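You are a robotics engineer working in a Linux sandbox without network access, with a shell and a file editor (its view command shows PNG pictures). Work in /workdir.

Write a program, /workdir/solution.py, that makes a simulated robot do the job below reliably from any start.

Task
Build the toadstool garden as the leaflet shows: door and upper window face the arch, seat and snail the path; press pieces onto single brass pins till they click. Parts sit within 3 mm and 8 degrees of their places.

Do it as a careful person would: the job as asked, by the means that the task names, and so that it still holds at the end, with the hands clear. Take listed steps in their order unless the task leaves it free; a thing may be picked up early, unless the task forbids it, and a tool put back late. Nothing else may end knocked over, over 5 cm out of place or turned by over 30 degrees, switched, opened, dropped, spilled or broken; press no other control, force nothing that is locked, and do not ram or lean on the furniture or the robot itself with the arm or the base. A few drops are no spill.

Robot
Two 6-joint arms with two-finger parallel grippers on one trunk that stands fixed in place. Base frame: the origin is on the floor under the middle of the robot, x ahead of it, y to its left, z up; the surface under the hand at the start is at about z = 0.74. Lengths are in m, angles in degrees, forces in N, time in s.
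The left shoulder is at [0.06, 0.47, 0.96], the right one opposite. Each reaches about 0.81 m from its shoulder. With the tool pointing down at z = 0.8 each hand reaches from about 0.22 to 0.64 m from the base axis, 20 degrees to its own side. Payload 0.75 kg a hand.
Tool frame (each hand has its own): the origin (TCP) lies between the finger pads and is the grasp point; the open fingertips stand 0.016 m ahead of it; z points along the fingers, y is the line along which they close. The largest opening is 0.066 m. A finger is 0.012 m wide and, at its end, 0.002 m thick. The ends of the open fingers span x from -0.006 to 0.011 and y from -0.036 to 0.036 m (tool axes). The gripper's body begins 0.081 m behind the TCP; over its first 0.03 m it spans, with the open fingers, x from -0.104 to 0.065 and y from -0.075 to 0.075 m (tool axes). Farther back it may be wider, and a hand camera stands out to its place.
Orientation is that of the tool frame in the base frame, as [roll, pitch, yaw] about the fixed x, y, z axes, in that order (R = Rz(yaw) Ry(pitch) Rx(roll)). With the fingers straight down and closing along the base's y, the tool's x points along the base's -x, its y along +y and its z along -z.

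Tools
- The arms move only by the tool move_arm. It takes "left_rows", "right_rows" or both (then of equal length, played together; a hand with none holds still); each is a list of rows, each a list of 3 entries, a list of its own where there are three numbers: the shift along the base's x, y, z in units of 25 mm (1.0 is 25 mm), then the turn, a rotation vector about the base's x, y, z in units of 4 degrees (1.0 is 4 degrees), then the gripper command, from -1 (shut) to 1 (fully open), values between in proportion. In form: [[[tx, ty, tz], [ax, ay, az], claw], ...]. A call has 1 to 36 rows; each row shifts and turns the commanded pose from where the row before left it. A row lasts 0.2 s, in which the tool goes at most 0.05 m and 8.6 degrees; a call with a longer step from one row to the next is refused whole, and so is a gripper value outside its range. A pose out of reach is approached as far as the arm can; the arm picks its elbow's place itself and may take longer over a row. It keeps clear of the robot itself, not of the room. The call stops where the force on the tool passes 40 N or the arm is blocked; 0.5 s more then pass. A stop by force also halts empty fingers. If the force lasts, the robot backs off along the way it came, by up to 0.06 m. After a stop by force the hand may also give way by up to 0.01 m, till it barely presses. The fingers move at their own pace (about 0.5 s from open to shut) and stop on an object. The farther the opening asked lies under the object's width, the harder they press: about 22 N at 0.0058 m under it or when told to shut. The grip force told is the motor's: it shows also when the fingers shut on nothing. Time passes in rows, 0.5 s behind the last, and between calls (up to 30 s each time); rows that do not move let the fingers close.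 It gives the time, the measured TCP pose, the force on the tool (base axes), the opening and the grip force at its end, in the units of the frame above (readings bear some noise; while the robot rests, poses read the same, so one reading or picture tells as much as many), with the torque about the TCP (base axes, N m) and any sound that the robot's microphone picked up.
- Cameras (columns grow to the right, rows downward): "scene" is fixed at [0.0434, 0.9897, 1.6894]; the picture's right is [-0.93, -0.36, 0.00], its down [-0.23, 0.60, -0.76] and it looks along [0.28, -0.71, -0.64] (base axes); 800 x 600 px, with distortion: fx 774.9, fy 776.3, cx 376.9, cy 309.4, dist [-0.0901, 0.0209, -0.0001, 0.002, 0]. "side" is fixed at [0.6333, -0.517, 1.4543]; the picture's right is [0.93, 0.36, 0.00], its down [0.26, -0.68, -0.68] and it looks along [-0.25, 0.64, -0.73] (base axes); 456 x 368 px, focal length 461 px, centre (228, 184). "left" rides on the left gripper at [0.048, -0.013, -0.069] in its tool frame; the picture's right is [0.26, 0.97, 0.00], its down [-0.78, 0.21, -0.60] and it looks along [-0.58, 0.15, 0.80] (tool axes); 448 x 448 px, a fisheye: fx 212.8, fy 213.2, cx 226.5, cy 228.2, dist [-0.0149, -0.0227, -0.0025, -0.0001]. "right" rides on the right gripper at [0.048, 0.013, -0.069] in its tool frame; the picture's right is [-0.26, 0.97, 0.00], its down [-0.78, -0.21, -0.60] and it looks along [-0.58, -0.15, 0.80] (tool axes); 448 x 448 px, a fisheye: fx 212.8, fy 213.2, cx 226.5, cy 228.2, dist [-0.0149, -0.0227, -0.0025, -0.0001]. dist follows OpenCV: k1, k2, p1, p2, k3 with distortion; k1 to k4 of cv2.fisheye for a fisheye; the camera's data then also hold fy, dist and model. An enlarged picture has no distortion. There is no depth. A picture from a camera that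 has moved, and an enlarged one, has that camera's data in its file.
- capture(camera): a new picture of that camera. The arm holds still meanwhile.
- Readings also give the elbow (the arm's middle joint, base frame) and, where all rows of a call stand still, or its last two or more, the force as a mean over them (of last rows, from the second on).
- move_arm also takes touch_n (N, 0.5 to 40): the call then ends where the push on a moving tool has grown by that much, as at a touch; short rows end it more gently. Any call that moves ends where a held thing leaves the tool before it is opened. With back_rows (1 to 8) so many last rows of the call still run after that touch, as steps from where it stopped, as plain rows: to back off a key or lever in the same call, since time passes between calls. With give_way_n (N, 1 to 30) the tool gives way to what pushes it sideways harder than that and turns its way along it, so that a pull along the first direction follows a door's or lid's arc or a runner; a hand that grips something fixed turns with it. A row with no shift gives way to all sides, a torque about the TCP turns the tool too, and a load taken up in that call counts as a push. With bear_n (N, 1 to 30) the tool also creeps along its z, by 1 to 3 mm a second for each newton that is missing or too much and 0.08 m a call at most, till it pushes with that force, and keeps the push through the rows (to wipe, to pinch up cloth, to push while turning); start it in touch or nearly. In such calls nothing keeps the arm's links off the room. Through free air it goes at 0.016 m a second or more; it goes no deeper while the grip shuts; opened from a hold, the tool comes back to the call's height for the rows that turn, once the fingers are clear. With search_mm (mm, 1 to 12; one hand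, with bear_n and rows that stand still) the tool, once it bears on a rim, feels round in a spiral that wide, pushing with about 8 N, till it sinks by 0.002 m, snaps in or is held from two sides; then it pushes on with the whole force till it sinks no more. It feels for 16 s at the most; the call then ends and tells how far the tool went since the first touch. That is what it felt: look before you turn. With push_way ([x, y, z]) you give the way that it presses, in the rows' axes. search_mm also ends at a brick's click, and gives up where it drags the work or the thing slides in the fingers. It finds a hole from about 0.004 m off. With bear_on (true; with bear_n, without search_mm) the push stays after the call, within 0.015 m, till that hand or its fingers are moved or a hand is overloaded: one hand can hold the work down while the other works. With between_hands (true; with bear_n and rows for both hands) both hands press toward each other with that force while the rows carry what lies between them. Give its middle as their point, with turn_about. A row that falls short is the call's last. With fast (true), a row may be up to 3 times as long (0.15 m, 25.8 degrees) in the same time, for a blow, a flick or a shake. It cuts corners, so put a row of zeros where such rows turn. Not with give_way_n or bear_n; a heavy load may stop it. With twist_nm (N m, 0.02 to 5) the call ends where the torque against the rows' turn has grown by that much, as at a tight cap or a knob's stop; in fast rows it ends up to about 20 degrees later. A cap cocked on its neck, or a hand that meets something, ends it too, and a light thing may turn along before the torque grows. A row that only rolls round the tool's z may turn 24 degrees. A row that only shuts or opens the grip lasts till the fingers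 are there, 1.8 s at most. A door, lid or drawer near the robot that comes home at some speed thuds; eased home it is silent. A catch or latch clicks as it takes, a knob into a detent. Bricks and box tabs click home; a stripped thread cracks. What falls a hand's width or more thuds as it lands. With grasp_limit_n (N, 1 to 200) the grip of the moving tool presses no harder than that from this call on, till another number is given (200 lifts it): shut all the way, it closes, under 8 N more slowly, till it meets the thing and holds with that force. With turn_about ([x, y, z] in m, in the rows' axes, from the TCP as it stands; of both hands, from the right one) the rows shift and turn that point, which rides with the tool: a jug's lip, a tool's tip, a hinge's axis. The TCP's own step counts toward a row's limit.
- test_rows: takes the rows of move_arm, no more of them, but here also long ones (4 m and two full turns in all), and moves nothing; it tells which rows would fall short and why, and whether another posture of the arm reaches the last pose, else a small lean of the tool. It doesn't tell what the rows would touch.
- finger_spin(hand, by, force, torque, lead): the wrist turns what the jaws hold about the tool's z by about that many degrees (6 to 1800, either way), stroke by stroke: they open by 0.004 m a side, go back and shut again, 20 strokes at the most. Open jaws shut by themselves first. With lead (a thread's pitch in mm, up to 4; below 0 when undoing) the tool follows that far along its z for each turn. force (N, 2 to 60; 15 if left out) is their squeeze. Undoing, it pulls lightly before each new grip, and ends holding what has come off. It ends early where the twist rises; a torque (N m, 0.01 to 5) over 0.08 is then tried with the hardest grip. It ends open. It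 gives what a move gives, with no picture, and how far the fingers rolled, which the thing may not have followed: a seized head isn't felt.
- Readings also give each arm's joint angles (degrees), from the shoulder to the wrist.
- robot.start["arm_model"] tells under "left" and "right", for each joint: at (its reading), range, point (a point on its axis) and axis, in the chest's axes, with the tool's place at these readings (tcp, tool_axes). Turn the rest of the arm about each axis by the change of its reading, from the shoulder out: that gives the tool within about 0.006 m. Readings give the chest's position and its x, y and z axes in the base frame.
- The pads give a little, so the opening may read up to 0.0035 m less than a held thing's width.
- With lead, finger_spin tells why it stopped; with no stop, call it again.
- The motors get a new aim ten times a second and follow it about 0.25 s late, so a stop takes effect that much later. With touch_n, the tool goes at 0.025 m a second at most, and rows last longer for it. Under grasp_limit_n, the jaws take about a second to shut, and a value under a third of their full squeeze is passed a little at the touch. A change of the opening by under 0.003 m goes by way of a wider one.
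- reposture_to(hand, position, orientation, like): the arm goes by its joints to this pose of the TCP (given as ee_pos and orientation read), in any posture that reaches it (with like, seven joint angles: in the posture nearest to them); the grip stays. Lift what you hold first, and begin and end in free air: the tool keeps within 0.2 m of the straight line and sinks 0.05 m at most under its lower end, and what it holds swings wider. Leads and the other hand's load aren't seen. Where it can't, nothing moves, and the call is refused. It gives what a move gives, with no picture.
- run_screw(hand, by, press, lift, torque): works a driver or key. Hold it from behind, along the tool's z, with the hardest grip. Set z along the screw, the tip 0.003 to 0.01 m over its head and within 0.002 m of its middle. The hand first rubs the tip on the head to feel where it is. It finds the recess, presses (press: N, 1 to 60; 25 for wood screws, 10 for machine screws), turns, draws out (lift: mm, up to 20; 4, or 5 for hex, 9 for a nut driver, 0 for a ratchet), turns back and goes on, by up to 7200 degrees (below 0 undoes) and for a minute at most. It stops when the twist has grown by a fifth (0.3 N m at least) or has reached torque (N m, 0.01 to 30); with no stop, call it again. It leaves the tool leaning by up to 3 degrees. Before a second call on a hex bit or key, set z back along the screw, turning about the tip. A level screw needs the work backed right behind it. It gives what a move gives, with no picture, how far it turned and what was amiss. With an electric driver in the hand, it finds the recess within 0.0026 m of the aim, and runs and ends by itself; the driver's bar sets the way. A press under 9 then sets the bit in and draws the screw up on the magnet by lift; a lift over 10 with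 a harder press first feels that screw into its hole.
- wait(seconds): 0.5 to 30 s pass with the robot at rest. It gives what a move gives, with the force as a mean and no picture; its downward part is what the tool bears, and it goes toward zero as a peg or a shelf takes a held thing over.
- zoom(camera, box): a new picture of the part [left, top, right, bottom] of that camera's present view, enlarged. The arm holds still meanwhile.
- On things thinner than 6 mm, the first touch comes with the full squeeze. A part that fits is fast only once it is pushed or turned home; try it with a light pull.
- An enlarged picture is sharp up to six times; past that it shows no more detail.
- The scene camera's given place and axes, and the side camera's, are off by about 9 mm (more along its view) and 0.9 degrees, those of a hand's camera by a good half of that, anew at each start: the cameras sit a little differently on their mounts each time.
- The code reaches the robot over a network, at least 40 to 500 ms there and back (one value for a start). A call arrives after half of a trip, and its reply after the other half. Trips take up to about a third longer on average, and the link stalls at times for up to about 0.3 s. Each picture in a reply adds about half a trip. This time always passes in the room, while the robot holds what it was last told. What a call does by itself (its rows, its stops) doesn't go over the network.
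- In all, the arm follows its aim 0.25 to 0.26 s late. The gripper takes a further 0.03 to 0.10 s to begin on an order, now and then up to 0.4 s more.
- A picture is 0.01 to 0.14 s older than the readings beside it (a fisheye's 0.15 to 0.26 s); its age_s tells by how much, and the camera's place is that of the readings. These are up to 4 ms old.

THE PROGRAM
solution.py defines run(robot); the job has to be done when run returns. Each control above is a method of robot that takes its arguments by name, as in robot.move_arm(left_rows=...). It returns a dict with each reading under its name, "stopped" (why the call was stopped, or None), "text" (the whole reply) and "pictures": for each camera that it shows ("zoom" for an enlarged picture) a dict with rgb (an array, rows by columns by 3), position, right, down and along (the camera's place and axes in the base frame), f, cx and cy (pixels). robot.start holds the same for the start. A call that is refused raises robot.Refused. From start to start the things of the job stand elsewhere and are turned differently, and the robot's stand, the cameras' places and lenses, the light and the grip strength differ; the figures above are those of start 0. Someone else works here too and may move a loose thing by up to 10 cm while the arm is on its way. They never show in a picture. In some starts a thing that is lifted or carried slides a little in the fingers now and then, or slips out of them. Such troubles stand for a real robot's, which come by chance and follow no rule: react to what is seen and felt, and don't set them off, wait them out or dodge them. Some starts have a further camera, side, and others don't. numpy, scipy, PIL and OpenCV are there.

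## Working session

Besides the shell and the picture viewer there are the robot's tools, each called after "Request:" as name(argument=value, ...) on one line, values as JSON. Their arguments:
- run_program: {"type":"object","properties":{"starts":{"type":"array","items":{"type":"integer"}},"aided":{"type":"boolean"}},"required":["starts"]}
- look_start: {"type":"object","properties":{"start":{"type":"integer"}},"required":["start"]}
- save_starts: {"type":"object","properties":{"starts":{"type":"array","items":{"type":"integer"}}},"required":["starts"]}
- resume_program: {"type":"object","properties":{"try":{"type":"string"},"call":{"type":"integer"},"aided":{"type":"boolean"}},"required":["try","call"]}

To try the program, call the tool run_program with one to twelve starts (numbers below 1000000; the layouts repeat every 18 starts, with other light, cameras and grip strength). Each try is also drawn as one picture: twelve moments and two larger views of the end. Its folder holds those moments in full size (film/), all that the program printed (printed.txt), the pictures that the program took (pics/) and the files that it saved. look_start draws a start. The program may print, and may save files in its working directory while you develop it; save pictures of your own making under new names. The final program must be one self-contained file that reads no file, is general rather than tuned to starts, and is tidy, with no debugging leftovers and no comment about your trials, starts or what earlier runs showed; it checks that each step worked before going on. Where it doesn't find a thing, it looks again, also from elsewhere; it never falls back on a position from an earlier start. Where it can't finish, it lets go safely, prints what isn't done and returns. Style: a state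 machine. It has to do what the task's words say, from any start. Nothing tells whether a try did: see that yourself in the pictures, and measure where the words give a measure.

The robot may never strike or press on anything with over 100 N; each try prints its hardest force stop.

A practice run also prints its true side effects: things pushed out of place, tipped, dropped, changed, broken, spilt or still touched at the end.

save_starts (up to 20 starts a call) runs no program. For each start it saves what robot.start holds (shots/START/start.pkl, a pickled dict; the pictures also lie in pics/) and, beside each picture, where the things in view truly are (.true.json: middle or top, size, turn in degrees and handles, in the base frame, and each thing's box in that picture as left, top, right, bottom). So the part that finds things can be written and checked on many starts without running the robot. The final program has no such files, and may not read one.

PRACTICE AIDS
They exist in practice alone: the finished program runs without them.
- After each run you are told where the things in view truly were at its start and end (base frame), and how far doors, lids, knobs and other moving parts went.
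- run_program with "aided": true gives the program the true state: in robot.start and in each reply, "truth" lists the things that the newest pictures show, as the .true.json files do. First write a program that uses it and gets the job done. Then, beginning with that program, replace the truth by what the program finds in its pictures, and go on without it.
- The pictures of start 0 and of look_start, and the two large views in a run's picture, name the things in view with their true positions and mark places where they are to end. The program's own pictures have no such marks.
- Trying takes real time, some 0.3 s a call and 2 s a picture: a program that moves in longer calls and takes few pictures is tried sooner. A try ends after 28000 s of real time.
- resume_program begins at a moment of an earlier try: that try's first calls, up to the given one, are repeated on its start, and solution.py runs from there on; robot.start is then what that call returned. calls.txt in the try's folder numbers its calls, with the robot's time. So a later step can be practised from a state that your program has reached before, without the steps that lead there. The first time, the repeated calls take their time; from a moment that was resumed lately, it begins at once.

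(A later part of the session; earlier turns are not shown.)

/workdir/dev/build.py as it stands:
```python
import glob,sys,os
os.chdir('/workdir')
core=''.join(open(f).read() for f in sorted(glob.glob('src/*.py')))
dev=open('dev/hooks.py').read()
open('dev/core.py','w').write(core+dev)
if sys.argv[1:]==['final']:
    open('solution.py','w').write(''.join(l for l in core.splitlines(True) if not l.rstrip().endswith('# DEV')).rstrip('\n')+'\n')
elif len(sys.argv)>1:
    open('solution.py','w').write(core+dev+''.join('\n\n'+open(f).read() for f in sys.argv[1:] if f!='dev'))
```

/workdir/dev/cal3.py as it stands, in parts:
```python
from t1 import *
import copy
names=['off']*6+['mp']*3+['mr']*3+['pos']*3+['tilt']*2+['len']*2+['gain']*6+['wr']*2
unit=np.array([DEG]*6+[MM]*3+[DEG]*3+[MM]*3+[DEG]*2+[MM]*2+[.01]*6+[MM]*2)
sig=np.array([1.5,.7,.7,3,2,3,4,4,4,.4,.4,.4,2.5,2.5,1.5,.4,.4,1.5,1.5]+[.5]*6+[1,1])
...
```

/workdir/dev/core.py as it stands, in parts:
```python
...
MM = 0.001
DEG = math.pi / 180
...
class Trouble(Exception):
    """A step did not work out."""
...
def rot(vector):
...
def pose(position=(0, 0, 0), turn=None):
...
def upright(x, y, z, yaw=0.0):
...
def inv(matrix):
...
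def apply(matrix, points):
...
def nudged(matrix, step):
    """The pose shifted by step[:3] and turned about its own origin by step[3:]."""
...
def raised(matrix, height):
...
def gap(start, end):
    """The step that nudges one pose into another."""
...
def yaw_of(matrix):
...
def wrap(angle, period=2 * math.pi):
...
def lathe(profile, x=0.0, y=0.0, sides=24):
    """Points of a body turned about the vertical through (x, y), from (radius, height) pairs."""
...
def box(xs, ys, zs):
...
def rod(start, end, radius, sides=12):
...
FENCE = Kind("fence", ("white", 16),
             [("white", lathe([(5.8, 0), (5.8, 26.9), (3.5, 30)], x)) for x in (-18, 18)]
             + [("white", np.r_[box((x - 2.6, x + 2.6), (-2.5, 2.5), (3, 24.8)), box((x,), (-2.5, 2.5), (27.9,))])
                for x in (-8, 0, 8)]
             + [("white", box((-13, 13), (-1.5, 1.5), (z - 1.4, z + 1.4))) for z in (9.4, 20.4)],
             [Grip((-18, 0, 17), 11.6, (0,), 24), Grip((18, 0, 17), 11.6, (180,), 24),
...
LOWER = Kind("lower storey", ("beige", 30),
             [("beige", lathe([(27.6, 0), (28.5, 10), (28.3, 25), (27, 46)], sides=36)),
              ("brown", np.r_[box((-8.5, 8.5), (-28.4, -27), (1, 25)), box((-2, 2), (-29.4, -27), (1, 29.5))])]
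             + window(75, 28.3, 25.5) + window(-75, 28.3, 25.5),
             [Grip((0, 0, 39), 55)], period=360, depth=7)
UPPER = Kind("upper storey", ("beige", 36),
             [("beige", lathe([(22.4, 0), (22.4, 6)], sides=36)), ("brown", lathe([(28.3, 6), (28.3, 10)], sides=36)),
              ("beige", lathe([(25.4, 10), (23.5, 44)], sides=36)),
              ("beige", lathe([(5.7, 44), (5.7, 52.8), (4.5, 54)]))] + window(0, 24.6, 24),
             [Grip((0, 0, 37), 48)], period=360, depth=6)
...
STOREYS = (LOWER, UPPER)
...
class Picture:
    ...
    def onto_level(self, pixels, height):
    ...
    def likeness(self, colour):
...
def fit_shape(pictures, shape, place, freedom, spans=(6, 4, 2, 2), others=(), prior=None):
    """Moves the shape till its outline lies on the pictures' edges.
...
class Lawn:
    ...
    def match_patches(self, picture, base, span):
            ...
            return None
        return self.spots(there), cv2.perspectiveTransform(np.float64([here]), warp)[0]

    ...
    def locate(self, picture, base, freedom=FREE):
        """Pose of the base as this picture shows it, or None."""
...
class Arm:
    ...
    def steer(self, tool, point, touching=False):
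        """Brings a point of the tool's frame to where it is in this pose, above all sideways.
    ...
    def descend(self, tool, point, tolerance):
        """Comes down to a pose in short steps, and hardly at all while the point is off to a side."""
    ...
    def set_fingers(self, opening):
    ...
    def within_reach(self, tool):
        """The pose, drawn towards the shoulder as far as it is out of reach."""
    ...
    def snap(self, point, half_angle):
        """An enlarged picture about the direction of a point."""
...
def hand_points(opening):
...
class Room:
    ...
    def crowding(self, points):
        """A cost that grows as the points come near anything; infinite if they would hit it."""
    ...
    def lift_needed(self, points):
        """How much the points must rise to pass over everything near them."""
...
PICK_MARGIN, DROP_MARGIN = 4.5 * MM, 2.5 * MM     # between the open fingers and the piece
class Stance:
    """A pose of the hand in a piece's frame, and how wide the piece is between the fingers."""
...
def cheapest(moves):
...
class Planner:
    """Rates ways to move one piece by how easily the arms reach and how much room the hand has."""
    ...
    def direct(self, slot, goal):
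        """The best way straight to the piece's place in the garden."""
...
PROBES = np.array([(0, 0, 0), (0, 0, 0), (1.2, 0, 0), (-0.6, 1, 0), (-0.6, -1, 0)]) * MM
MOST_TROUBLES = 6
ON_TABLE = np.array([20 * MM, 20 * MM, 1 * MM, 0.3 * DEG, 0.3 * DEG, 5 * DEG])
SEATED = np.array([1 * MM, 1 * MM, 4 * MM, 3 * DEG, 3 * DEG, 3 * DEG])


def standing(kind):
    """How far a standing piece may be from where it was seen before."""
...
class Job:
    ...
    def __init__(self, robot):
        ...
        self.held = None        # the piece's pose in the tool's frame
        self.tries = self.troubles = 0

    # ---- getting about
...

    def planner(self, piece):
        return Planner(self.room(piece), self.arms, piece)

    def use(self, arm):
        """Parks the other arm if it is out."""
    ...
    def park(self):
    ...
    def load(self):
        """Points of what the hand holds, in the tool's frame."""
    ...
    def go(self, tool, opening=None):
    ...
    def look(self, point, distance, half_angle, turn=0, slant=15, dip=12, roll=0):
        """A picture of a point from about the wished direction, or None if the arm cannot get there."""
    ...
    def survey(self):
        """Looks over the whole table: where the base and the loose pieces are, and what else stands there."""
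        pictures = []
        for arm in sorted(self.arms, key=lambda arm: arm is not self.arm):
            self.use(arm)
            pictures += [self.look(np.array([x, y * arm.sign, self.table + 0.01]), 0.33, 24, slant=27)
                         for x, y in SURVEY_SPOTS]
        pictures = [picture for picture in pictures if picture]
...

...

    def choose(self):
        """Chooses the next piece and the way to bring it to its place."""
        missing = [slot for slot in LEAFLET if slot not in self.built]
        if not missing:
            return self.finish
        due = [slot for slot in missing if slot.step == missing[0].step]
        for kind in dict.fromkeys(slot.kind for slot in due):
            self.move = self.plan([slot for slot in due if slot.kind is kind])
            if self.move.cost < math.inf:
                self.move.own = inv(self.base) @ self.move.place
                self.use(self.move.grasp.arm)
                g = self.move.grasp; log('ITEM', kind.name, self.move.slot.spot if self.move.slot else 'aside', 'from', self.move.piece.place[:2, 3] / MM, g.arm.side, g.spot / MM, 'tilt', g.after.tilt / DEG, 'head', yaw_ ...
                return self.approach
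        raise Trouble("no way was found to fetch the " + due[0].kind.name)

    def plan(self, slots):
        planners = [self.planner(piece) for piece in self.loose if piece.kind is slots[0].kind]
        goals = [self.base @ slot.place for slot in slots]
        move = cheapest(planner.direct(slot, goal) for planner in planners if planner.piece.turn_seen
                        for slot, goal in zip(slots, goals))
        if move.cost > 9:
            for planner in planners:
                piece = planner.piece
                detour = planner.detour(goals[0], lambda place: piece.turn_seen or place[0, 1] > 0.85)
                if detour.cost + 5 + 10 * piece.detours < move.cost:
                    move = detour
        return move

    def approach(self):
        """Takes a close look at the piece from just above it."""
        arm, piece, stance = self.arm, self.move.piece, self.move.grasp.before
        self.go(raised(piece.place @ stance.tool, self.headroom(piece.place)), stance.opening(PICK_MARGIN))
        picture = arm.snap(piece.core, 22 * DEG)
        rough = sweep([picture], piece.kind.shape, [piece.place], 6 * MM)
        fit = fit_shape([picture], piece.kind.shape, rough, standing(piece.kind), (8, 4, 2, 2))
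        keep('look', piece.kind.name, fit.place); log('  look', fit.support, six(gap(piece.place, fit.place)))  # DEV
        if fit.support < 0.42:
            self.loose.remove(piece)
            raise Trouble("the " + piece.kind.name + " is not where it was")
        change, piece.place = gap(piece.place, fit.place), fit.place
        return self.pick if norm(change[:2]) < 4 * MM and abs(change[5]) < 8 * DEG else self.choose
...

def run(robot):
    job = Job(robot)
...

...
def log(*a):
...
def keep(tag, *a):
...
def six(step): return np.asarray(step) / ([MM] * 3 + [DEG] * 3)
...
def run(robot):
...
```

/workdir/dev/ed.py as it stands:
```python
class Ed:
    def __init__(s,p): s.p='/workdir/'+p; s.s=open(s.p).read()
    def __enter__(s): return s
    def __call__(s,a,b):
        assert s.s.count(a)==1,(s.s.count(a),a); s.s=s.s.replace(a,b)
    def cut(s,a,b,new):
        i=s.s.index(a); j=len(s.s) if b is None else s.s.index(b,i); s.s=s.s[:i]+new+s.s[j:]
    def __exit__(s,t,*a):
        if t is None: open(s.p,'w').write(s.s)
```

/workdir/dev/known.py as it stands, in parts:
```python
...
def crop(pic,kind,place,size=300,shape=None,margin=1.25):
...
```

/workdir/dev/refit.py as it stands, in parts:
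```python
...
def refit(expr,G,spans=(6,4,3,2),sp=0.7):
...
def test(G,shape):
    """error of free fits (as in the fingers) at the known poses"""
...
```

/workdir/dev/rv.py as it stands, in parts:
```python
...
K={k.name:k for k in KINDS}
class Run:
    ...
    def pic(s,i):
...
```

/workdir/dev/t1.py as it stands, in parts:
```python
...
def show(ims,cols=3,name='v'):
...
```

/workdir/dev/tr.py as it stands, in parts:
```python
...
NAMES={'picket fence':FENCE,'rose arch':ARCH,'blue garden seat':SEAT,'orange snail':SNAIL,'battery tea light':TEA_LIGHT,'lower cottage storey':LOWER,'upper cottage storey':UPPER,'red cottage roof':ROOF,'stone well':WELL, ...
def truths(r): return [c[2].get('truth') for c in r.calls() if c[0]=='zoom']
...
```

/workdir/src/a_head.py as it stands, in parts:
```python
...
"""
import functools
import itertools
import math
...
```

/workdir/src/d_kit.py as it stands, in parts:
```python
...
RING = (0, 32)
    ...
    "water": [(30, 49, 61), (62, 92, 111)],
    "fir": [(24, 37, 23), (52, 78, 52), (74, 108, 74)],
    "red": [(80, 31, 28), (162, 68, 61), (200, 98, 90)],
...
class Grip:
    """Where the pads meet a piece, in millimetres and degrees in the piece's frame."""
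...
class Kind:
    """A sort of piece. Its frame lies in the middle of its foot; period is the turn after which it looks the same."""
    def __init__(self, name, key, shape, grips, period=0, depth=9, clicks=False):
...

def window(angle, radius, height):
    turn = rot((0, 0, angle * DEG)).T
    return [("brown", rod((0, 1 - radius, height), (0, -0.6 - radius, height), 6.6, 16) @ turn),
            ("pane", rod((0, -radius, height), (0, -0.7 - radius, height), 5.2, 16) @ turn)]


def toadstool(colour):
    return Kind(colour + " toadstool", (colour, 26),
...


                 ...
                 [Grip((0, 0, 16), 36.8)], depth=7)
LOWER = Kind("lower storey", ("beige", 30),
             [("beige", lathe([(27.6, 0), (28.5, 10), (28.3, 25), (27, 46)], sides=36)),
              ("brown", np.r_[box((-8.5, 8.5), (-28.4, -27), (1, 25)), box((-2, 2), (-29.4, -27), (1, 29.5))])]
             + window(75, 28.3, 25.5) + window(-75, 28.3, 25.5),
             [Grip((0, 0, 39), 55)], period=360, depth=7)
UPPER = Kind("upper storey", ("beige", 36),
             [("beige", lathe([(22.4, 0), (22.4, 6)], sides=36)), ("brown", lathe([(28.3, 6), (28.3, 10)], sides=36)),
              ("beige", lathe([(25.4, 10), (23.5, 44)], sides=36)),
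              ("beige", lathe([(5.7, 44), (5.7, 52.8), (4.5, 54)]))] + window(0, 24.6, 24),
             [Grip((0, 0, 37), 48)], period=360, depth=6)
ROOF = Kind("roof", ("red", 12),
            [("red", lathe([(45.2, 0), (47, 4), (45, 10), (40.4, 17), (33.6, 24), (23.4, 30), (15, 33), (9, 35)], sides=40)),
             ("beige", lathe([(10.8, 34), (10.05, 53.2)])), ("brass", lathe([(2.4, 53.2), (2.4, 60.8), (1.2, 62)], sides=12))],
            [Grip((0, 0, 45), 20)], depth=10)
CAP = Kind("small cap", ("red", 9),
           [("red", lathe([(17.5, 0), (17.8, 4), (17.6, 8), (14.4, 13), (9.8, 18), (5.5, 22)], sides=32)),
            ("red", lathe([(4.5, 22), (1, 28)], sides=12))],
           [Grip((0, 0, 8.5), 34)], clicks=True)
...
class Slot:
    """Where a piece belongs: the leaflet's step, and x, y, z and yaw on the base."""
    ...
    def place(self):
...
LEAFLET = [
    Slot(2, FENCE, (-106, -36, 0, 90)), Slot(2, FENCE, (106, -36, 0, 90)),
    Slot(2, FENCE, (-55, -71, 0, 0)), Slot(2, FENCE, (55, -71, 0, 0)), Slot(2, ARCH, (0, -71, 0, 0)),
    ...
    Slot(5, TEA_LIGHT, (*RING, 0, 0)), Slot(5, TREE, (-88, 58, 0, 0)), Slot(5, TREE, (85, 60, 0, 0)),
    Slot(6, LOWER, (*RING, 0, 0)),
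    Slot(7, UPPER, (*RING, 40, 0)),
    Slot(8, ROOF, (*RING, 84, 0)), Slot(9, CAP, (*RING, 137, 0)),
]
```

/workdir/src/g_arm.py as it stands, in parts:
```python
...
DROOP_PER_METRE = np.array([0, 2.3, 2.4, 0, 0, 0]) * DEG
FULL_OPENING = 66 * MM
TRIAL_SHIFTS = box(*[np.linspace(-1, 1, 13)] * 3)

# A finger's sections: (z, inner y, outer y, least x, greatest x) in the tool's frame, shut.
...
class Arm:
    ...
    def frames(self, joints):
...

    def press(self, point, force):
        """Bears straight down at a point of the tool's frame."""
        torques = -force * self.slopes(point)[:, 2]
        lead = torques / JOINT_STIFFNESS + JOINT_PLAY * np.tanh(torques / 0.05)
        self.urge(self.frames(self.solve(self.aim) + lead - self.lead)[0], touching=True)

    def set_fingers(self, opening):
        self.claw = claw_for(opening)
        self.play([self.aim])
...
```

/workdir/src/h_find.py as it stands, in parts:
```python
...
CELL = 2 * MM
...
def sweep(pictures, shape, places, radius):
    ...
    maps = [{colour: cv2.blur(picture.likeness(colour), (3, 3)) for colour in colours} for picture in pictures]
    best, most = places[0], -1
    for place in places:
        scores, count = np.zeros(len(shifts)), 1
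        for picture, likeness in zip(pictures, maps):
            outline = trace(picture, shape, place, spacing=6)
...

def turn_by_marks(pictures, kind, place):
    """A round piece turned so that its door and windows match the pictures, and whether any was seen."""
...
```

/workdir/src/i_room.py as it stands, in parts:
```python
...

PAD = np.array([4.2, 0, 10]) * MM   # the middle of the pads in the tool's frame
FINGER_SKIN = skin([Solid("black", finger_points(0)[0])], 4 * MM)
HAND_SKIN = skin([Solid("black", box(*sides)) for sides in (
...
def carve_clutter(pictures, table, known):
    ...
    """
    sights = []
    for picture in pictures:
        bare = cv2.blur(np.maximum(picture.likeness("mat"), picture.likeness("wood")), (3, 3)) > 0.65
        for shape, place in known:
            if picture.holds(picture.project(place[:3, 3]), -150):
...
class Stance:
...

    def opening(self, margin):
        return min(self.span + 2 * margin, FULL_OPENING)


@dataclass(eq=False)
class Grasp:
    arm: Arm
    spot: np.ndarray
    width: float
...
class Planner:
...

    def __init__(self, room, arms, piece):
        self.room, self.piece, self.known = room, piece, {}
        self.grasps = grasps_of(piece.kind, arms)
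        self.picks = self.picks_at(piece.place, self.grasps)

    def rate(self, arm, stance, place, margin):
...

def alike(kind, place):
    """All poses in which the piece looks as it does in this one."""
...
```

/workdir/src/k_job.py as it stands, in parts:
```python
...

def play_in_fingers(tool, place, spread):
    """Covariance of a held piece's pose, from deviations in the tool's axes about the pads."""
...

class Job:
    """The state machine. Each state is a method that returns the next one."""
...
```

```bash
cd /workdir/dev && python - <<'EOF'
from tr import *
from known import crop
ims=[]
for s in (37,39,40,41,42,43):
    r=Run(18,s); T=truths(r); o=[]
    for t,i,a in r.keep:
        if t in('held','look','check') and K[a[0]] in STOREYS:
            k=K[a[0]]; x=[x for x in T[i] if NAMES.get(x['name']) is k]
            if x: o.append(f"{t[0]}{k.name[0]}{wrap(yaw_of(a[1])-x[0]['yaw']*DEG)/DEG:.0f}")
            if x and k is UPPER and t!='held' and s in(41,42,43): ims.append(crop(r.pic(i),k,a[1],250,margin=1.0))
            if x and k is LOWER and t!='held' and s in(41,42,43): ims.append(crop(r.pic(i),k,a[1],250,margin=1.0))
    print(s,' '.join(o))
show(ims,4)
EOF
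```

```text
37 ll-1 hl-0 hl0 hl0 cl0 lu1 hu3 hu4 hu4 cu3
39 ll-1 hl0 hl-0 hl0 cl0 lu2 hu2 hu3 hu3 cu4
40 ll-1 hl0 hl-1 hl-1 cl-0 lu0 hu1 hu2 hu2 cu1
41 ll-0 hl-0 hl-0 hl-1 cl-1 lu-2 hu-3 hu-3 hu-4 cu-4
42 ll-1 hl-1 hl-1 hl-1 cl-1 lu1 hu3 hu3 hu3 cu2
43 ll-1 hl-0 hl0 hl0 cl-0 lu1 hu3 hu3 hu3 cu4
```

View /workdir/dev/v.png

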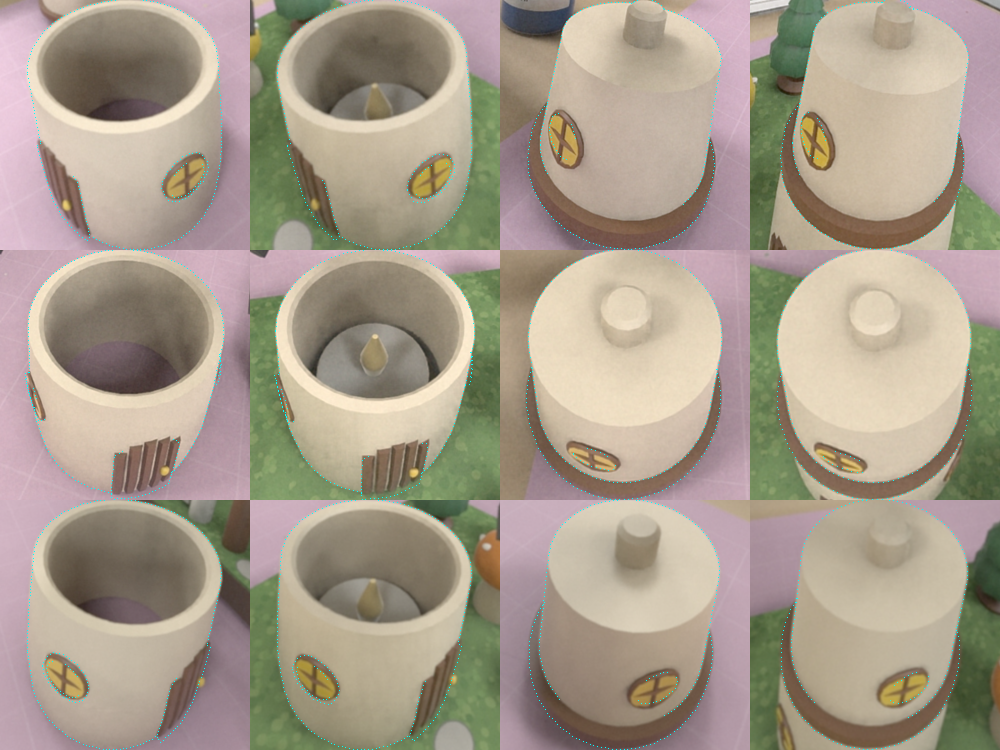

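```bash
cd /workdir/dev && cat > r3.py <<'EOF'
from refit import *
from tr import truths,NAMES
for kind,expr in ((UPPER,'[("beige", lathe([(22.4, 0), (22.4, 6)], sides=36)), ("brown", lathe([(28.3, 6.0), (28.31, 10.0)], sides=36)), ("beige", lathe([(25.4, 10.0), (23.5, 44.0)], sides=36)), ("beige", lathe([(5.7, 44.0), (5.7, 52.8), (4.5, 54)])), ("brown", rod((0, -23, 24.0), (0, -26.0, 24.0), 6.6, 16)), ("pane", rod((0, -24, 24.0), (0, -26.1, 24.0), 5.2, 16))]'),
  (LOWER,'[("beige", lathe([(27.6, 0), (28.5, 10), (28.3, 25), (27.0, 46.0)], sides=36)), ("brown", np.r_[box((-8.5, 8.5), (-28.4, -27), (1, 25.0)), box((-2, 2), (-29.4, -27), (1, 29.5))])] + [(c, rod((0, -27, 25.5), (0, -d, 25.5), r, 16) @ rot((0, 0, a * 75.0 * DEG)).T) for a in (-1, 1) for c, d, r in (("brown", 28.9, 6.6), ("pane", 29.0, 5.2))]')):
    G=[]
    for s in (37,39,40,41,42,43):
        r=Run(18,s); T=truths(r); L={i:a for t,i,a in r.keep if t=='lawn' and a[0] is not None}
        for t,i,a in r.keep:
            if t in('held','look','check') and K[a[0]] is kind:
                x=[x for x in T[i] if NAMES.get(x['name']) is kind][0]; P=nudged(a[1],np.r_[0,0,0,0,0,wrap(x['yaw']*DEG-yaw_of(a[1]))])
                if t=='check': P=upright(*(L[i][0]@L[i][1])[:3,3],yaw_of(P))
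                G.append((kind,r.pic(i),P,np.array({'held':[2,2,2,2,2,.7],'look':[3,3,.5,.1,.1,.7],'check':[.8,.8,.3,.4,.4,.7]}[t])))
    new,shape,e=refit(expr,G,(8,6,4,3,2),1.5); print(e,test(G,lambda k:k.shape),test(G,shape)); print(new.replace('lathe','').replace('"','').replace(', ',','))
    print([round(gap(T,fit_shape([p],shape(k),T,sig*[1,1,1,1,1,5]*np.repeat([MM,DEG],3),(8,4,2,2)).place)[5]/DEG,1) for k,p,T,sig in G[::2]])
EOF
python r3.py 2>&1 | sed 's/np.float64//g; s/[()]//g'
```

```text
0.17959903180599213 depth 0.2±0.8 side 1.5 sup 0.92 min 0.84 depth -0.3±0.6 side 1.8 sup 0.95 min 0.91
[beige,[21.67?,0,21.67?,6],sides=36,brown,[28.30,6.71,28.38,10.85],sides=36,beige,[25.40,10.85,23.45,43.80],sides=36,beige,[5.87,43.80,5.87,52.72,3.87?,54],brown,rod0,-23,23.63,0,-24.81,23.63,6.95,16,pane,rod0,-24,23.63,0,-25.17,23.63,6.58,16]
[2.0, -0.4, -0.5, -0.4, -0.0, -0.3, -0.7, 0.3, -0.0, -0.0, -0.4, -0.0, -0.8, -0.9, -0.3]
0.25852058082818985 depth -1.8±0.7 side 0.8 sup 0.76 min 0.74 depth -0.5±0.5 side 0.8 sup 0.84 min 0.80
[beige,[28.05,0,28.96,10,28.69,25,27.50,45.63],sides=36,brown,np.r_[box-9.01,9.01,-27.70,-27,1,25.04,box-2,2,-29.47,-27,1,30.07?]] + [c,rod0,-27,25.20,0,-d,25.20,r,16 @ rot0,0,a * 75.50 * DEG.T for a in -1,1 for c,d,r in brown,28.90,6.76,pane,28.80,6.60]
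[0.0, 0.2, 0.2, 1.3, 1.4, -1.6, -1.0, -1.3, -0.6, -1.1, -0.1, 0.4, 0.2, 0.1, 0.4]
```

```bash
cd /workdir && python - <<'EOF'
import sys; sys.path.insert(0,'dev')
from ed import Ed
with Ed('src/d_kit.py') as e:
    e.cut("def window(","def toadstool",'''def window(angle, radius, height):
    return "brown", rod((0, 2 - radius, height), (0, -radius, height), 6.8, 16) @ rot((0, 0, angle * DEG)).T


''')
    e.cut('LOWER = Kind(','ROOF = Kind','''LOWER = Kind("lower storey", ("beige", 30),
             [("beige", lathe([(28.1, 0), (29, 10), (28.7, 25), (27.5, 45.8)], sides=36)),
              ("brown", np.r_[box((-9, 9), (-27.8, -27), (1, 25)), box((-2, 2), (-29.5, -27), (1, 30))]),
              window(75, 28.9, 25.2), window(-75, 28.9, 25.2)],
             [Grip((0, 0, 39), 56)], period=360, depth=7)
UPPER = Kind("upper storey", ("beige", 36),
             [("beige", lathe([(22.2, 0), (22.2, 6.5)], sides=36)),
              ("brown", lathe([(28.35, 6.5), (28.35, 10.8)], sides=36)),
              ("beige", lathe([(25.4, 10.8), (23.45, 43.9)], sides=36)),
              ("beige", lathe([(5.85, 43.9), (5.85, 52.7), (4, 54)])), window(0, 24.9, 23.6)],
             [Grip((0, 0, 37), 48)], period=360, depth=6)
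''')
    e('"fir": [(24, 37, 23),','"fir": [(13, 21, 13), (24, 39, 25),')
    e("""    Slot(6, LOWER, (*RING, 0, 0)),
    Slot(7, UPPER, (*RING, 40, 0)),
    Slot(8, ROOF, (*RING, 84, 0)), Slot(9, CAP, (*RING, 137, 0)),
]
""","""]
HOUSE = [Slot(6, LOWER, (*RING, 0, 0)), Slot(7, UPPER, (*RING, 40, 0)),
         Slot(8, ROOF, (*RING, 84, 0)), Slot(9, CAP, (*RING, 137, 0))]
LEAFLET += HOUSE
UNDER = dict(zip(HOUSE[1:], HOUSE))
""")
with Ed('src/g_arm.py') as e:
    e.cut("    def press(self, point, force):","    def set_fingers",'''    def press(self, point, force):
        """Bears straight down at a point of the tool's frame, each joint about to move as a descent needs."""
        slopes = self.slopes(point)
        descent = -np.linalg.inv(slopes)[2]
        lead = -force * slopes[:, 2] / JOINT_STIFFNESS + JOINT_PLAY * np.tanh(descent / 0.5)
        self.urge(self.frames(self.solve(self.aim) + lead - self.lead)[0], touching=True)

''')
with Ed('src/i_room.py') as e:
    e.cut("    sights = []\n","        for shape, place in known:",'''    mat = np.max([on_level(picture, picture.likeness("mat"), table) for picture in pictures], 0) > 0.8
    edge = CORNER[1] + CELL * np.argmax(mat.sum(1) > 40)
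    sights = []
    for picture in pictures:
        pixels = np.moveaxis(np.indices(picture.size[::-1])[::-1], 0, -1)
        next_bench = picture.onto_level(pixels, table)[..., 1] < edge
        tops = [picture.likeness(colour) for colour in ("mat", "wood")]
        tops += [picture.likeness(colour) * next_bench for colour in ("grey", "black")]
        bare = cv2.blur(np.max(tops, 0), (3, 3)) > 0.65
''')
    e('''    def __init__(self, room, arms, piece):
        self.room, self.piece, self.known = room, piece, {}
        self.grasps = grasps_of(piece.kind, arms)
        self.picks = self.picks_at(piece.place, self.grasps)
''','''    def __init__(self, room, arms, piece, holding=None):
        self.room, self.piece, self.known = room, piece, {}
        self.grasps = grasps_of(piece.kind, arms)
        self.picks = [Move(0, holding)] if holding else self.picks_at(piece.place, self.grasps)
''')
    e('''    def opening(self, margin):
        return min(self.span + 2 * margin, FULL_OPENING)
''','''    def opening(self, margin):
        return min(self.span + 2 * margin, FULL_OPENING)

    def shifted(self, tool):
        stance = copy.copy(self)
        stance.tool = tool
        return stance
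''')
    e('''def alike(kind, place):''','''def resting(kind, place, level):
    """The pose lowered or raised till the piece just touches this level."""
    return raised(place, level - apply(place, kind.skin)[:, 2].min())


def rocked_upright(kind, place):
    """The pose that a leaning piece takes as it rocks onto its foot about its lowest point."""
    points = apply(place, kind.skin)
    lowest = points[points[:, 2].argmin()]
    turn = Rotation.align_vectors([(0, 0, 1)], [place[:3, 2]])[0].as_matrix()
    return resting(kind, pose(lowest, turn) @ pose(-lowest) @ place, lowest[2])


def alike(kind, place):''')
with Ed('src/a_head.py') as e: e("import functools\n","import copy\nimport functools\n")
with Ed('src/h_find.py') as e:
    e("best, most = places[0], -1\n    for place in places:\n        scores, count = np.zeros(len(shifts)), 1\n","best, most = places[0], -1\n    for place in places:\n        scores, count = np.zeros(len(shifts)), 10\n")
    e('''def turn_by_marks(''','''def swung(held, angle):
    """A pose in the tool's frame, turned about the line through the pads."""
    return pose(PAD, rot((0, angle, 0))) @ pose(-PAD) @ held


def play_in_fingers(tool, place, spread):
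    """Covariance of a held piece's pose, from deviations in the tool's axes about the pads."""
    axes, lever = tool[:3, :3], place[:3, 3] - apply(tool, PAD)
    effect = np.block([[axes, np.cross(axes.T, lever).T], [np.zeros((3, 3)), axes]]) * spread
    return effect @ effect.T


def fit_held(picture, kind, tool, place, spread):
    freedom = play_in_fingers(tool, place, np.multiply(spread, np.repeat([MM, DEG], 3)))
    return fit_shape([picture], kind.shape, place, freedom, (12, 6, 3, 2, 2))


def find_slipped(picture, kind, tool, held):
    """Fits a piece that may have slid down between the pads and swung about them."""
    fits = []
    for slide in np.arange(-4, 26, 4) * MM:
        lower = inv(tool) @ raised(tool @ held, -slide)
        places = [tool @ swung(lower, angle * DEG) for angle in range(-96, 97, 8)]
        fits.append(fit_held(picture, kind, tool, sweep([picture], kind.shape, places, 3 * MM), (4, 0.5, 4, 3, 8, 4)))
    return max(fits, key=lambda fit: fit.support * min(fit.length, 120))


def turn_by_marks(''')
with Ed('src/i_room.py') as e:
    e("PAD = np.array([4.2, 0, 10]) * MM   # the middle of the pads in the tool's frame\n","")
with Ed('src/g_arm.py') as e:
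    e("FULL_OPENING = 66 * MM\n","FULL_OPENING = 66 * MM\nPAD = np.array([4.2, 0, 10]) * MM   # the middle of the pads in the tool's frame\n")
with Ed('src/k_job.py') as e:
    e.cut("def play_in_fingers","class Job","")
EOF
python dev/build.py; cd dev; python - <<'EOF'
from rv import *
from known import crop
ims=[]
for n,s,name,k in ((18,37,'fence',0),(17,32,'lamp',0),(17,24,'lamp',-1),(18,37,'tree',5),(18,43,'lamp',1)):
    r=Run(n,s); i,a=[(i,a) for t,i,a in r.keep if t=='held' and a[0]==name][k]; p=r.pic(i); tool=r.shots[i]['tool']; t=time.time()
    f0=fit_held(p,K[name],tool,a[1],(2,.4,2,2,3,3)); f=find_slipped(p,K[name],tool,inv(tool)@a[1]); print(name,round(f0.support,2),f0.length,round(f.support,2),f.length,six(gap(a[1],f.place)),round(time.time()-t,1)); ims.append(crop(p,K[name],f.place,260))
show(ims,5)
EOF
```

```text
fence 0.43 159 0.91 155 [ 11.45  -0.44 -10.87  -3.06 -35.86  -1.54] 0.5
lamp 0.19 55 0.93 92 [ -0.67  -1.03 -10.57   2.32   0.58  -3.4 ] 0.4
lamp 0.31 195 0.73 171 [  0.87  -0.17   0.02  -2.   -11.02  -1.02] 0.4
tree 0.5 198 0.52 198 [ 0.92 -1.05 -0.74  0.12 -0.33 -0.67] 0.4
lamp 0.68 205 0.65 202 [-0.01  0.04 -0.1  -0.06  0.01 -2.7 ] 0.4
```

View /workdir/dev/v.png

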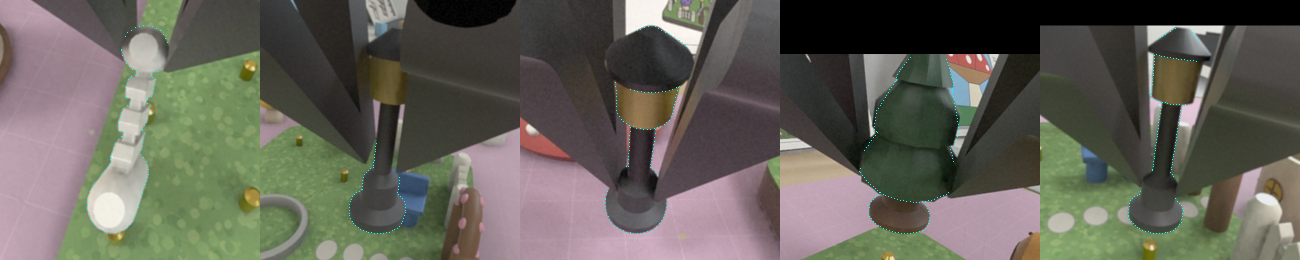

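```bash
cd /workdir && python - <<'EOF'
import sys; sys.path.insert(0,'dev')
from ed import Ed
with Ed('src/k_job.py') as e:
    e("MOST_TROUBLES = 6\n","MOST_TROUBLES = 12\nSURVEY_TURNS = (0, 40, -40)\n")
    e("SEATED = np.array([1 * MM, 1 * MM, 4 * MM, 3 * DEG, 3 * DEG, 3 * DEG])\n","SEATED = np.array([1 * MM, 1 * MM, 3 * MM, 3 * DEG, 3 * DEG, 3 * DEG])\nSTACKED = np.array([1.5 * MM, 1.5 * MM, 0.5 * MM, 0.7 * DEG, 0.7 * DEG, 1 * DEG])\n")
    e("        self.tries = self.troubles = 0\n","        self.tries = self.replans = self.surveys = self.troubles = 0\n        self.surveyed = False   # nothing has been touched since the last survey\n")
    e('''    def planner(self, piece):
        return Planner(self.room(piece), self.arms, piece)
''','''    def planner(self, piece, holding=None):
        return Planner(self.room(piece), self.arms, piece, holding)
''')
    e('''        pictures = []
        for arm in sorted(self.arms, key=lambda arm: arm is not self.arm):
            self.use(arm)
            pictures += [self.look(np.array([x, y * arm.sign, self.table + 0.01]), 0.33, 24, slant=27)
''','''        pictures, turn = [], SURVEY_TURNS[self.surveys % len(SURVEY_TURNS)]
        self.surveys += 1
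        for arm in sorted(self.arms, key=lambda arm: arm is not self.arm):
            self.use(arm)
            pictures += [self.look(np.array([x, y * arm.sign, self.table + 0.01]), 0.33, 24, turn, slant=27)
''')
    e("        self.surveyed = False   # nothing has been touched since the last survey\n","        self.fruitless = 0      # surveys since a piece was last picked up\n")
    e("        self.surveys += 1\n","        self.surveys, self.fruitless = self.surveys + 1, self.fruitless + 1\n")
    e.cut("    def choose(self):","def run(robot):",'''    def choose(self):
        """Chooses the next piece and the way to bring it to its place."""
        missing = [slot for slot in LEAFLET if slot not in self.built]
        if not missing:
            return self.finish
        due = [slot for slot in missing if slot.step == missing[0].step]
        for kind in dict.fromkeys(slot.kind for slot in due):
            if self.begin(self.plan([slot for slot in due if slot.kind is kind])):
                return self.approach
        if self.fruitless and self.begin(self.make_room({slot.kind for slot in due})):
            return self.approach
        if self.fruitless > len(SURVEY_TURNS):
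            return self.finish
        raise Trouble("no way was found to fetch the " + due[0].kind.name)

    def begin(self, move):
        """Makes a move the one under way, if it is possible."""
        if move.cost == math.inf:
            return False
        self.move, move.own = move, inv(self.base) @ move.place
        self.use(move.grasp.arm)
        g = move.grasp; log('ITEM' if self.held is None else 'REPLAN', move.piece.kind.name, move.slot.spot if move.slot else f'aside {move.place[:2, 3] / MM}', 'from', move.piece.place[:2, 3] / MM, g.arm.side, g.spot / MM, 'tilt', g.after.tilt / DEG, 'cost', move.cost)  # DEV
        return True

    def plan(self, slots):
        """The best move straight to one of these slots, or to a spot from where it is easier."""
        planners = [self.planner(piece) for piece in self.loose if piece.kind is slots[0].kind]
        goals = [self.base @ slot.place for slot in slots]
        move = cheapest(planner.direct(slot, goal) for planner in planners if planner.piece.turn_seen
                        for slot, goal in zip(slots, goals))
        if move.cost > 9:
            for planner in planners:
                piece = planner.piece
                detour = planner.detour(goals[0], lambda place: piece.turn_seen or place[0, 1] > 0.85)
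                if detour.cost + 5 + 10 * piece.detours < move.cost:
                    move = detour
        return move

    def make_room(self, kinds):
        """A move that takes a neighbour away from a piece of these kinds."""
        for piece in (piece for piece in self.loose if piece.kind in kinds):
            def distance(place):
                return norm(place[:2, 3] - piece.place[:2, 3])
            for other in sorted(self.loose, key=lambda other: distance(other.place)):
                if other is not piece and distance(other.place) < 0.15 and other.detours < 2:
                    move = self.planner(other).detour(wanted=lambda place: distance(place) > 0.17)
                    if move.cost < math.inf:
                        return move
        return Move()

    def approach(self):
        """Takes a close look at the piece from just above it."""
        arm, piece, stance = self.arm, self.move.piece, self.move.grasp.before
        self.go(raised(piece.place @ stance.tool, self.headroom(piece.place)), stance.opening(PICK_MARGIN))
        picture = arm.snap(piece.core, 22 * DEG)
        rough = sweep([picture], piece.kind.shape, [piece.place], 6 * MM)
        fit = fit_shape([picture], piece.kind.shape, rough, standing(piece.kind), (8, 4, 2, 2))
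        keep('look', piece.kind.name, fit.place); log('  look', fit.support, six(gap(piece.place, fit.place)))  # DEV
        if fit.support < 0.4:
            self.loose.remove(piece)
            raise Trouble("the " + piece.kind.name + " is not where it was")
        change, piece.place = gap(piece.place, fit.place), fit.place
        return self.pick if norm(change[:2]) < 4 * MM and abs(change[5]) < 8 * DEG else self.choose

    def headroom(self, place):
        """How far the hand has to rise from its grasp to clear the piece."""
        top = apply(place, self.move.piece.kind.skin)[:, 2].max()
        return top - apply(place, self.move.grasp.spot)[2] + 0.024

    def pick(self):
        arm, piece, grasp = self.arm, self.move.piece, self.move.grasp
        tool = piece.place @ grasp.before.tool
        if not arm.descend(tool, PAD, 1.2 * MM):
            raise Trouble("the hand does not get down to the " + piece.kind.name)
        log('  down', six(gap(tool, arm.tool)))  # DEV
        arm.set_fingers(0)
        log('  shut', arm.opening / MM, grasp.width / MM, six(gap(tool, arm.tool)))  # DEV
        if abs(arm.opening + MM - grasp.width) > 3 * MM:
            arm.set_fingers(grasp.before.opening(PICK_MARGIN))
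            raise Trouble("the fingers missed the " + piece.kind.name)
        self.held = inv(arm.tool) @ tool @ inv(grasp.after.tool)
        self.held[1, 3] -= apply(self.held, grasp.spot)[1]
        self.loose.remove(piece)
        self.tries = self.replans = self.fruitless = 0
        arm.clicked = False
        arm.slide(raised(arm.tool, 0.012))
        return self.carry

    def holding(self, place, height=0.0):
        """The tool's pose that holds the piece at some height over a place."""
        return raised(place, height) @ inv(self.held)

    def height(self):
        """How high the held piece is over its place."""
        return (self.arm.tool @ self.held)[2, 3] - self.move.place[2, 3]

    def carry(self):
        """Brings the piece over its place, clear of everything there."""
        move = self.move
        points = apply(self.holding(move.place), np.vstack([hand_points(self.arm.opening), *self.load()]))
        self.go(self.holding(move.place, max(self.room().lift_needed(points), move.piece.kind.depth + 0.014)))
        if not self.take_aim((1.5, 0.4, 1.5, 2, 3, 3)):
            return self.replan
        return self.insert if move.slot else self.set_down

    def take_aim(self, spread):
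        """One picture tells how the piece lies in the fingers and where its place is. Is all still much as planned?"""
        arm, move, kind = self.arm, self.move, self.move.piece.kind
        if arm.opening < EMPTY:
            raise Trouble("the " + kind.name + " has slipped out")
        planned, place = self.holding(move.place), arm.tool @ self.held
        picture = arm.snap(apply(place, (0, 0, max(0.75 * kind.height - 0.02, 0))), 28 * DEG)
        fit = fit_held(picture, kind, arm.tool, place, spread)
        if fit.support < 0.75:
            slipped = find_slipped(picture, kind, arm.tool, self.held)
            fit = slipped if slipped.support > fit.support + 0.1 else fit
        pad = lambda h: h @ pose(move.grasp.spot); keep('held', kind.name, fit.place); log('  held', fit.support, fit.length, six(gap(pad(self.held), pad(inv(arm.tool) @ fit.place))), arm.opening / MM)  # DEV
        if fit.support > 0.3:
            self.held = inv(arm.tool) @ fit.place
        if move.slot:
            self.find_place(picture)
        if not kind.period:
            turn = upright(0, 0, 0, yaw_of(inv(move.place) @ planned @ self.held))
            move.place, move.own = move.place @ turn, move.own @ turn
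        change = gap(planned, self.holding(move.place))
        return norm(change[:3]) < 6 * MM and norm(change[3:]) < 6 * DEG

    def find_place(self, picture):
        """Corrects the piece's place by the lawn, and by the part of the house that it goes onto."""
        move, under = self.move, UNDER.get(self.move.slot)
        base = self.lawn.locate(picture, self.base, ON_TABLE)
        log('  lawn', None if base is None else six(gap(move.place, base @ move.own))); keep('lawn', base, move.own)  # DEV
        seen = base is not None
        if seen:
            self.base = upright(*base[:2, 3], self.base[2, 3], yaw_of(base))
        place = (base if seen else self.base) @ move.own
        if under:
            expected = place @ inv(move.own) @ self.built[under]
            hiding = [(move.piece.kind.shape, place if self.held is None else self.arm.tool @ self.held)]
            fit = fit_shape([picture], under.kind.shape, expected, STACKED, (8, 4, 2, 2), hiding)
            log('  under', fit.support, fit.length, six(gap(place, fit.place @ inv(expected) @ place)))  # DEV
            if fit.support > 0.55:
                seen, place[:3, 3] = True, apply(fit.place @ inv(expected), place[:3, 3])
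        if not seen:
            raise Trouble("the garden base is not where it was")
        move.place = upright(*place[:3, 3], yaw_of(place))

    def insert(self):
        """Lowers the piece onto its pins, or lifts it for another try if it stays on top of them."""
        arm, move, depth = self.arm, self.move, self.move.piece.kind.depth
        arm.slide(self.holding(move.place, depth + 0.011))
        if not self.take_aim((1, 0.3, 1, 1, 2, 1)):
            return self.replan
        foot = self.held[:3, 3]
        place = pose(PROBES[self.tries]) @ move.place
        arm.descend(self.holding(place, depth + 0.5 * MM), foot, 0.5 * MM)
        log('  over', six(gap(place, arm.tool @ self.held)))  # DEV
        for height in np.array([depth - MM, depth - 2.5 * MM, depth - 4.5 * MM, MM]):
            guided = self.height() < depth - 3 * MM
            arm.steer(raised(arm.tool, height - self.height()) if guided else self.holding(place, height), foot, True)
            if self.height() > height + 2 * MM:
                break
        log('  in', six(gap(place, arm.tool @ self.held)), arm.clicked)  # DEV
        for force in (2, 4, 6):
            if self.height() > depth - 3 * MM:
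                arm.press(foot, force)
                log('  feel', force, six(gap(place, arm.tool @ self.held)), arm.clicked)  # DEV
        return self.press if self.height() < depth - 3 * MM else self.retry

    def press(self):
        """Presses the piece home, till it clicks if it goes onto a single brass pin."""
        arm, kind = self.arm, self.move.piece.kind
        for force in (4, 7, 10, 14, 18) if kind.clicks else (2, 4, 7, 10):
            if not arm.clicked:
                arm.press(self.held[:3, 3], force)
                log('  press', force, six(gap(self.move.place, arm.tool @ self.held)), arm.clicked)  # DEV
            if not kind.clicks and self.height() < 1.2 * MM:
                break
        arm.press(self.held[:3, 3], 2)
        if not arm.clicked:
            self.take_aim((1, 0.3, 1, 1, 3, 1))
        log(' SEATED', kind.name, self.tries, six(gap(self.move.place, arm.tool @ self.held)), arm.clicked)  # DEV
        seated = arm.clicked if kind.clicks else self.height() < 2.2 * MM
        return self.release if seated else self.retry

    def retry(self):
        """Lifts the piece off its pins for another try."""
        self.tries += 1
        log('  RETRY')  # DEV
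        self.arm.press(self.held[:3, 3], 0)
        self.arm.slide(raised(self.arm.tool, self.move.piece.kind.depth + 0.016 - self.height()), 3 * MM)
        if self.tries == len(PROBES):
            raise Trouble("the " + self.move.piece.kind.name + " does not go into its place")
        return self.insert

    def set_down(self):
        """Stands the piece on a free spot; one that hangs askew is rocked onto its foot."""
        arm, move, foot = self.arm, self.move, self.held[:3, 3]
        arm.slide(self.holding(move.place, 0.012))
        arm.descend(self.holding(move.place, 1.5 * MM), foot, 1.5 * MM)
        stood = rocked_upright(move.piece.kind, move.place)
        start, pads = self.holding(move.place, -1.2 * MM), apply(inv(self.held), PAD)
        way = apply(stood, pads) - apply(move.place, pads)
        for share in np.linspace(0, 1, int(norm(way) / (3 * MM)) + 1):
            arm.steer(pose(share * way) @ start, PAD, touching=True)
        arm.press(PAD, 0)
        move.place = pose(np.r_[(arm.tool[:2, 3] - start[:2, 3] - way[:2]), 0]) @ stood
        return self.release

    def release(self):
        """Opens the fingers as wide as there is room for and draws them straight up."""
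        arm, move, room = self.arm, self.move, self.room()
        openings = [move.grasp.after.opening(margin) for margin in (7 * MM, 4.5 * MM, DROP_MARGIN)]
        arm.set_fingers(next((opening for opening in openings
                              if room.crowding(apply(arm.tool, hand_points(opening))) < 3), openings[-1]))
        self.held, move.piece.place = None, move.place
        move.piece.detours += 1
        self.loose.append(move.piece)
        top = arm.within_reach(raised(arm.tool, self.headroom(move.place)))
        arm.slide(top)
        log('  left', six(gap(top, arm.tool)))  # DEV
        return self.check if move.slot else self.choose if move.piece.turn_seen else self.survey

    def check(self):
        """Makes sure that the piece has stayed in its place."""
        arm, move, kind = self.arm, self.move, self.move.piece.kind
        picture = arm.snap(apply(move.place, kind.core * 0.7), 26 * DEG)
        self.find_place(picture)
        freedom = SEATED * (1, 1, 1, 1, 1, 1 if kind.period else 0.001)
        fit = fit_shape([picture], kind.shape, move.place, freedom, (12, 6, 3, 2))
        keep('check', kind.name, fit.place); log(' CHECK', kind.name, fit.support, six(gap(move.place, fit.place)))  # DEV
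        off = gap(move.place, fit.place)
        home = arm.clicked if kind.clicks else norm(off[:2]) < 3 * MM and off[2] < 3 * MM and norm(off[3:]) < 6 * DEG
        if fit.support < 0.3 or not home:
            raise Trouble("the " + kind.name + " has not stayed in its place")
        self.loose.remove(move.piece)
        self.built[move.slot] = move.own
        return self.choose

    # ---- states: troubles and the end

    def after(self, trouble):
        """The state that follows a trouble."""
        print("trouble:", trouble)
        log('TROUBLE', trouble)  # DEV
        self.troubles += 1
        if self.troubles > MOST_TROUBLES + 3:
            return self.report
        if self.held is not None and self.arm.opening > EMPTY:
            self.fruitless = -1
            return self.put_aside
        self.held = None
        if self.troubles > MOST_TROUBLES:
            return self.finish
        return self.survey if self.calibrated else self.start

    def holder(self, held):
        """A planner for the piece in the hand, if it lay there like this."""
        grasp = self.move.grasp
        return self.planner(self.move.piece, replace(grasp, after=grasp.after.shifted(inv(held))))

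    def replan(self):
        """The piece has shifted in the fingers, or the base has moved: looks for a new way into the slot."""
        slot = self.move.slot
        self.replans += 1
        if self.replans > 4:
            raise Trouble("the " + self.move.piece.kind.name + " does not stay put in the fingers")
        move = self.holder(self.held).direct(slot, self.base @ slot.place) if slot else Move()
        return self.carry if move.cost < 20 and self.begin(move) else self.put_aside

    def put_aside(self):
        """Finds a spot to stand the piece on, as nearly upright as the hand can hold it."""
        kind = self.move.piece.kind
        up = self.held[:3, 2]
        askew = wrap(-self.move.grasp.after.tilt - math.atan2(-up[0], -up[2]))
        for share in np.linspace(0, 1, 5):
            held = swung(self.held, -share * askew)
            move = self.holder(held).detour()
            if move.cost < math.inf:
                move.place = resting(kind, move.place @ inv(held) @ self.held, move.place[2, 3])
                self.begin(move)
                return self.carry
        raise Trouble("no spot was found for the " + kind.name)

    def finish(self):
        if self.arm:
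            self.park()
        return self.report

    def report(self):
        missing = [slot.kind.name for slot in LEAFLET if slot not in self.built]
        print("not in place: " + ", ".join(missing) if missing else "the garden is built")


''')
    e("MOST_TROUBLES = 12\n","MOST_TROUBLES = 12\nEMPTY = 1.5 * MM    # fingers that are nearer than this hold nothing\n")
EOF
python dev/build.py; cd dev; python - <<'EOF'
from core import *
for tilt in (0,30):
  st=Stance(FENCE,np.array([-18,0,17])*MM,0,tilt*DEG); h=inv(st.tool)
  for a in (0,20):
    up=swung(h,a*DEG)[:3,2]; print(tilt,a,round(math.atan2(-up[0],-up[2])/DEG))
EOF
```

```text
0 0 0
0 20 20
30 0 30
30 20 50
```

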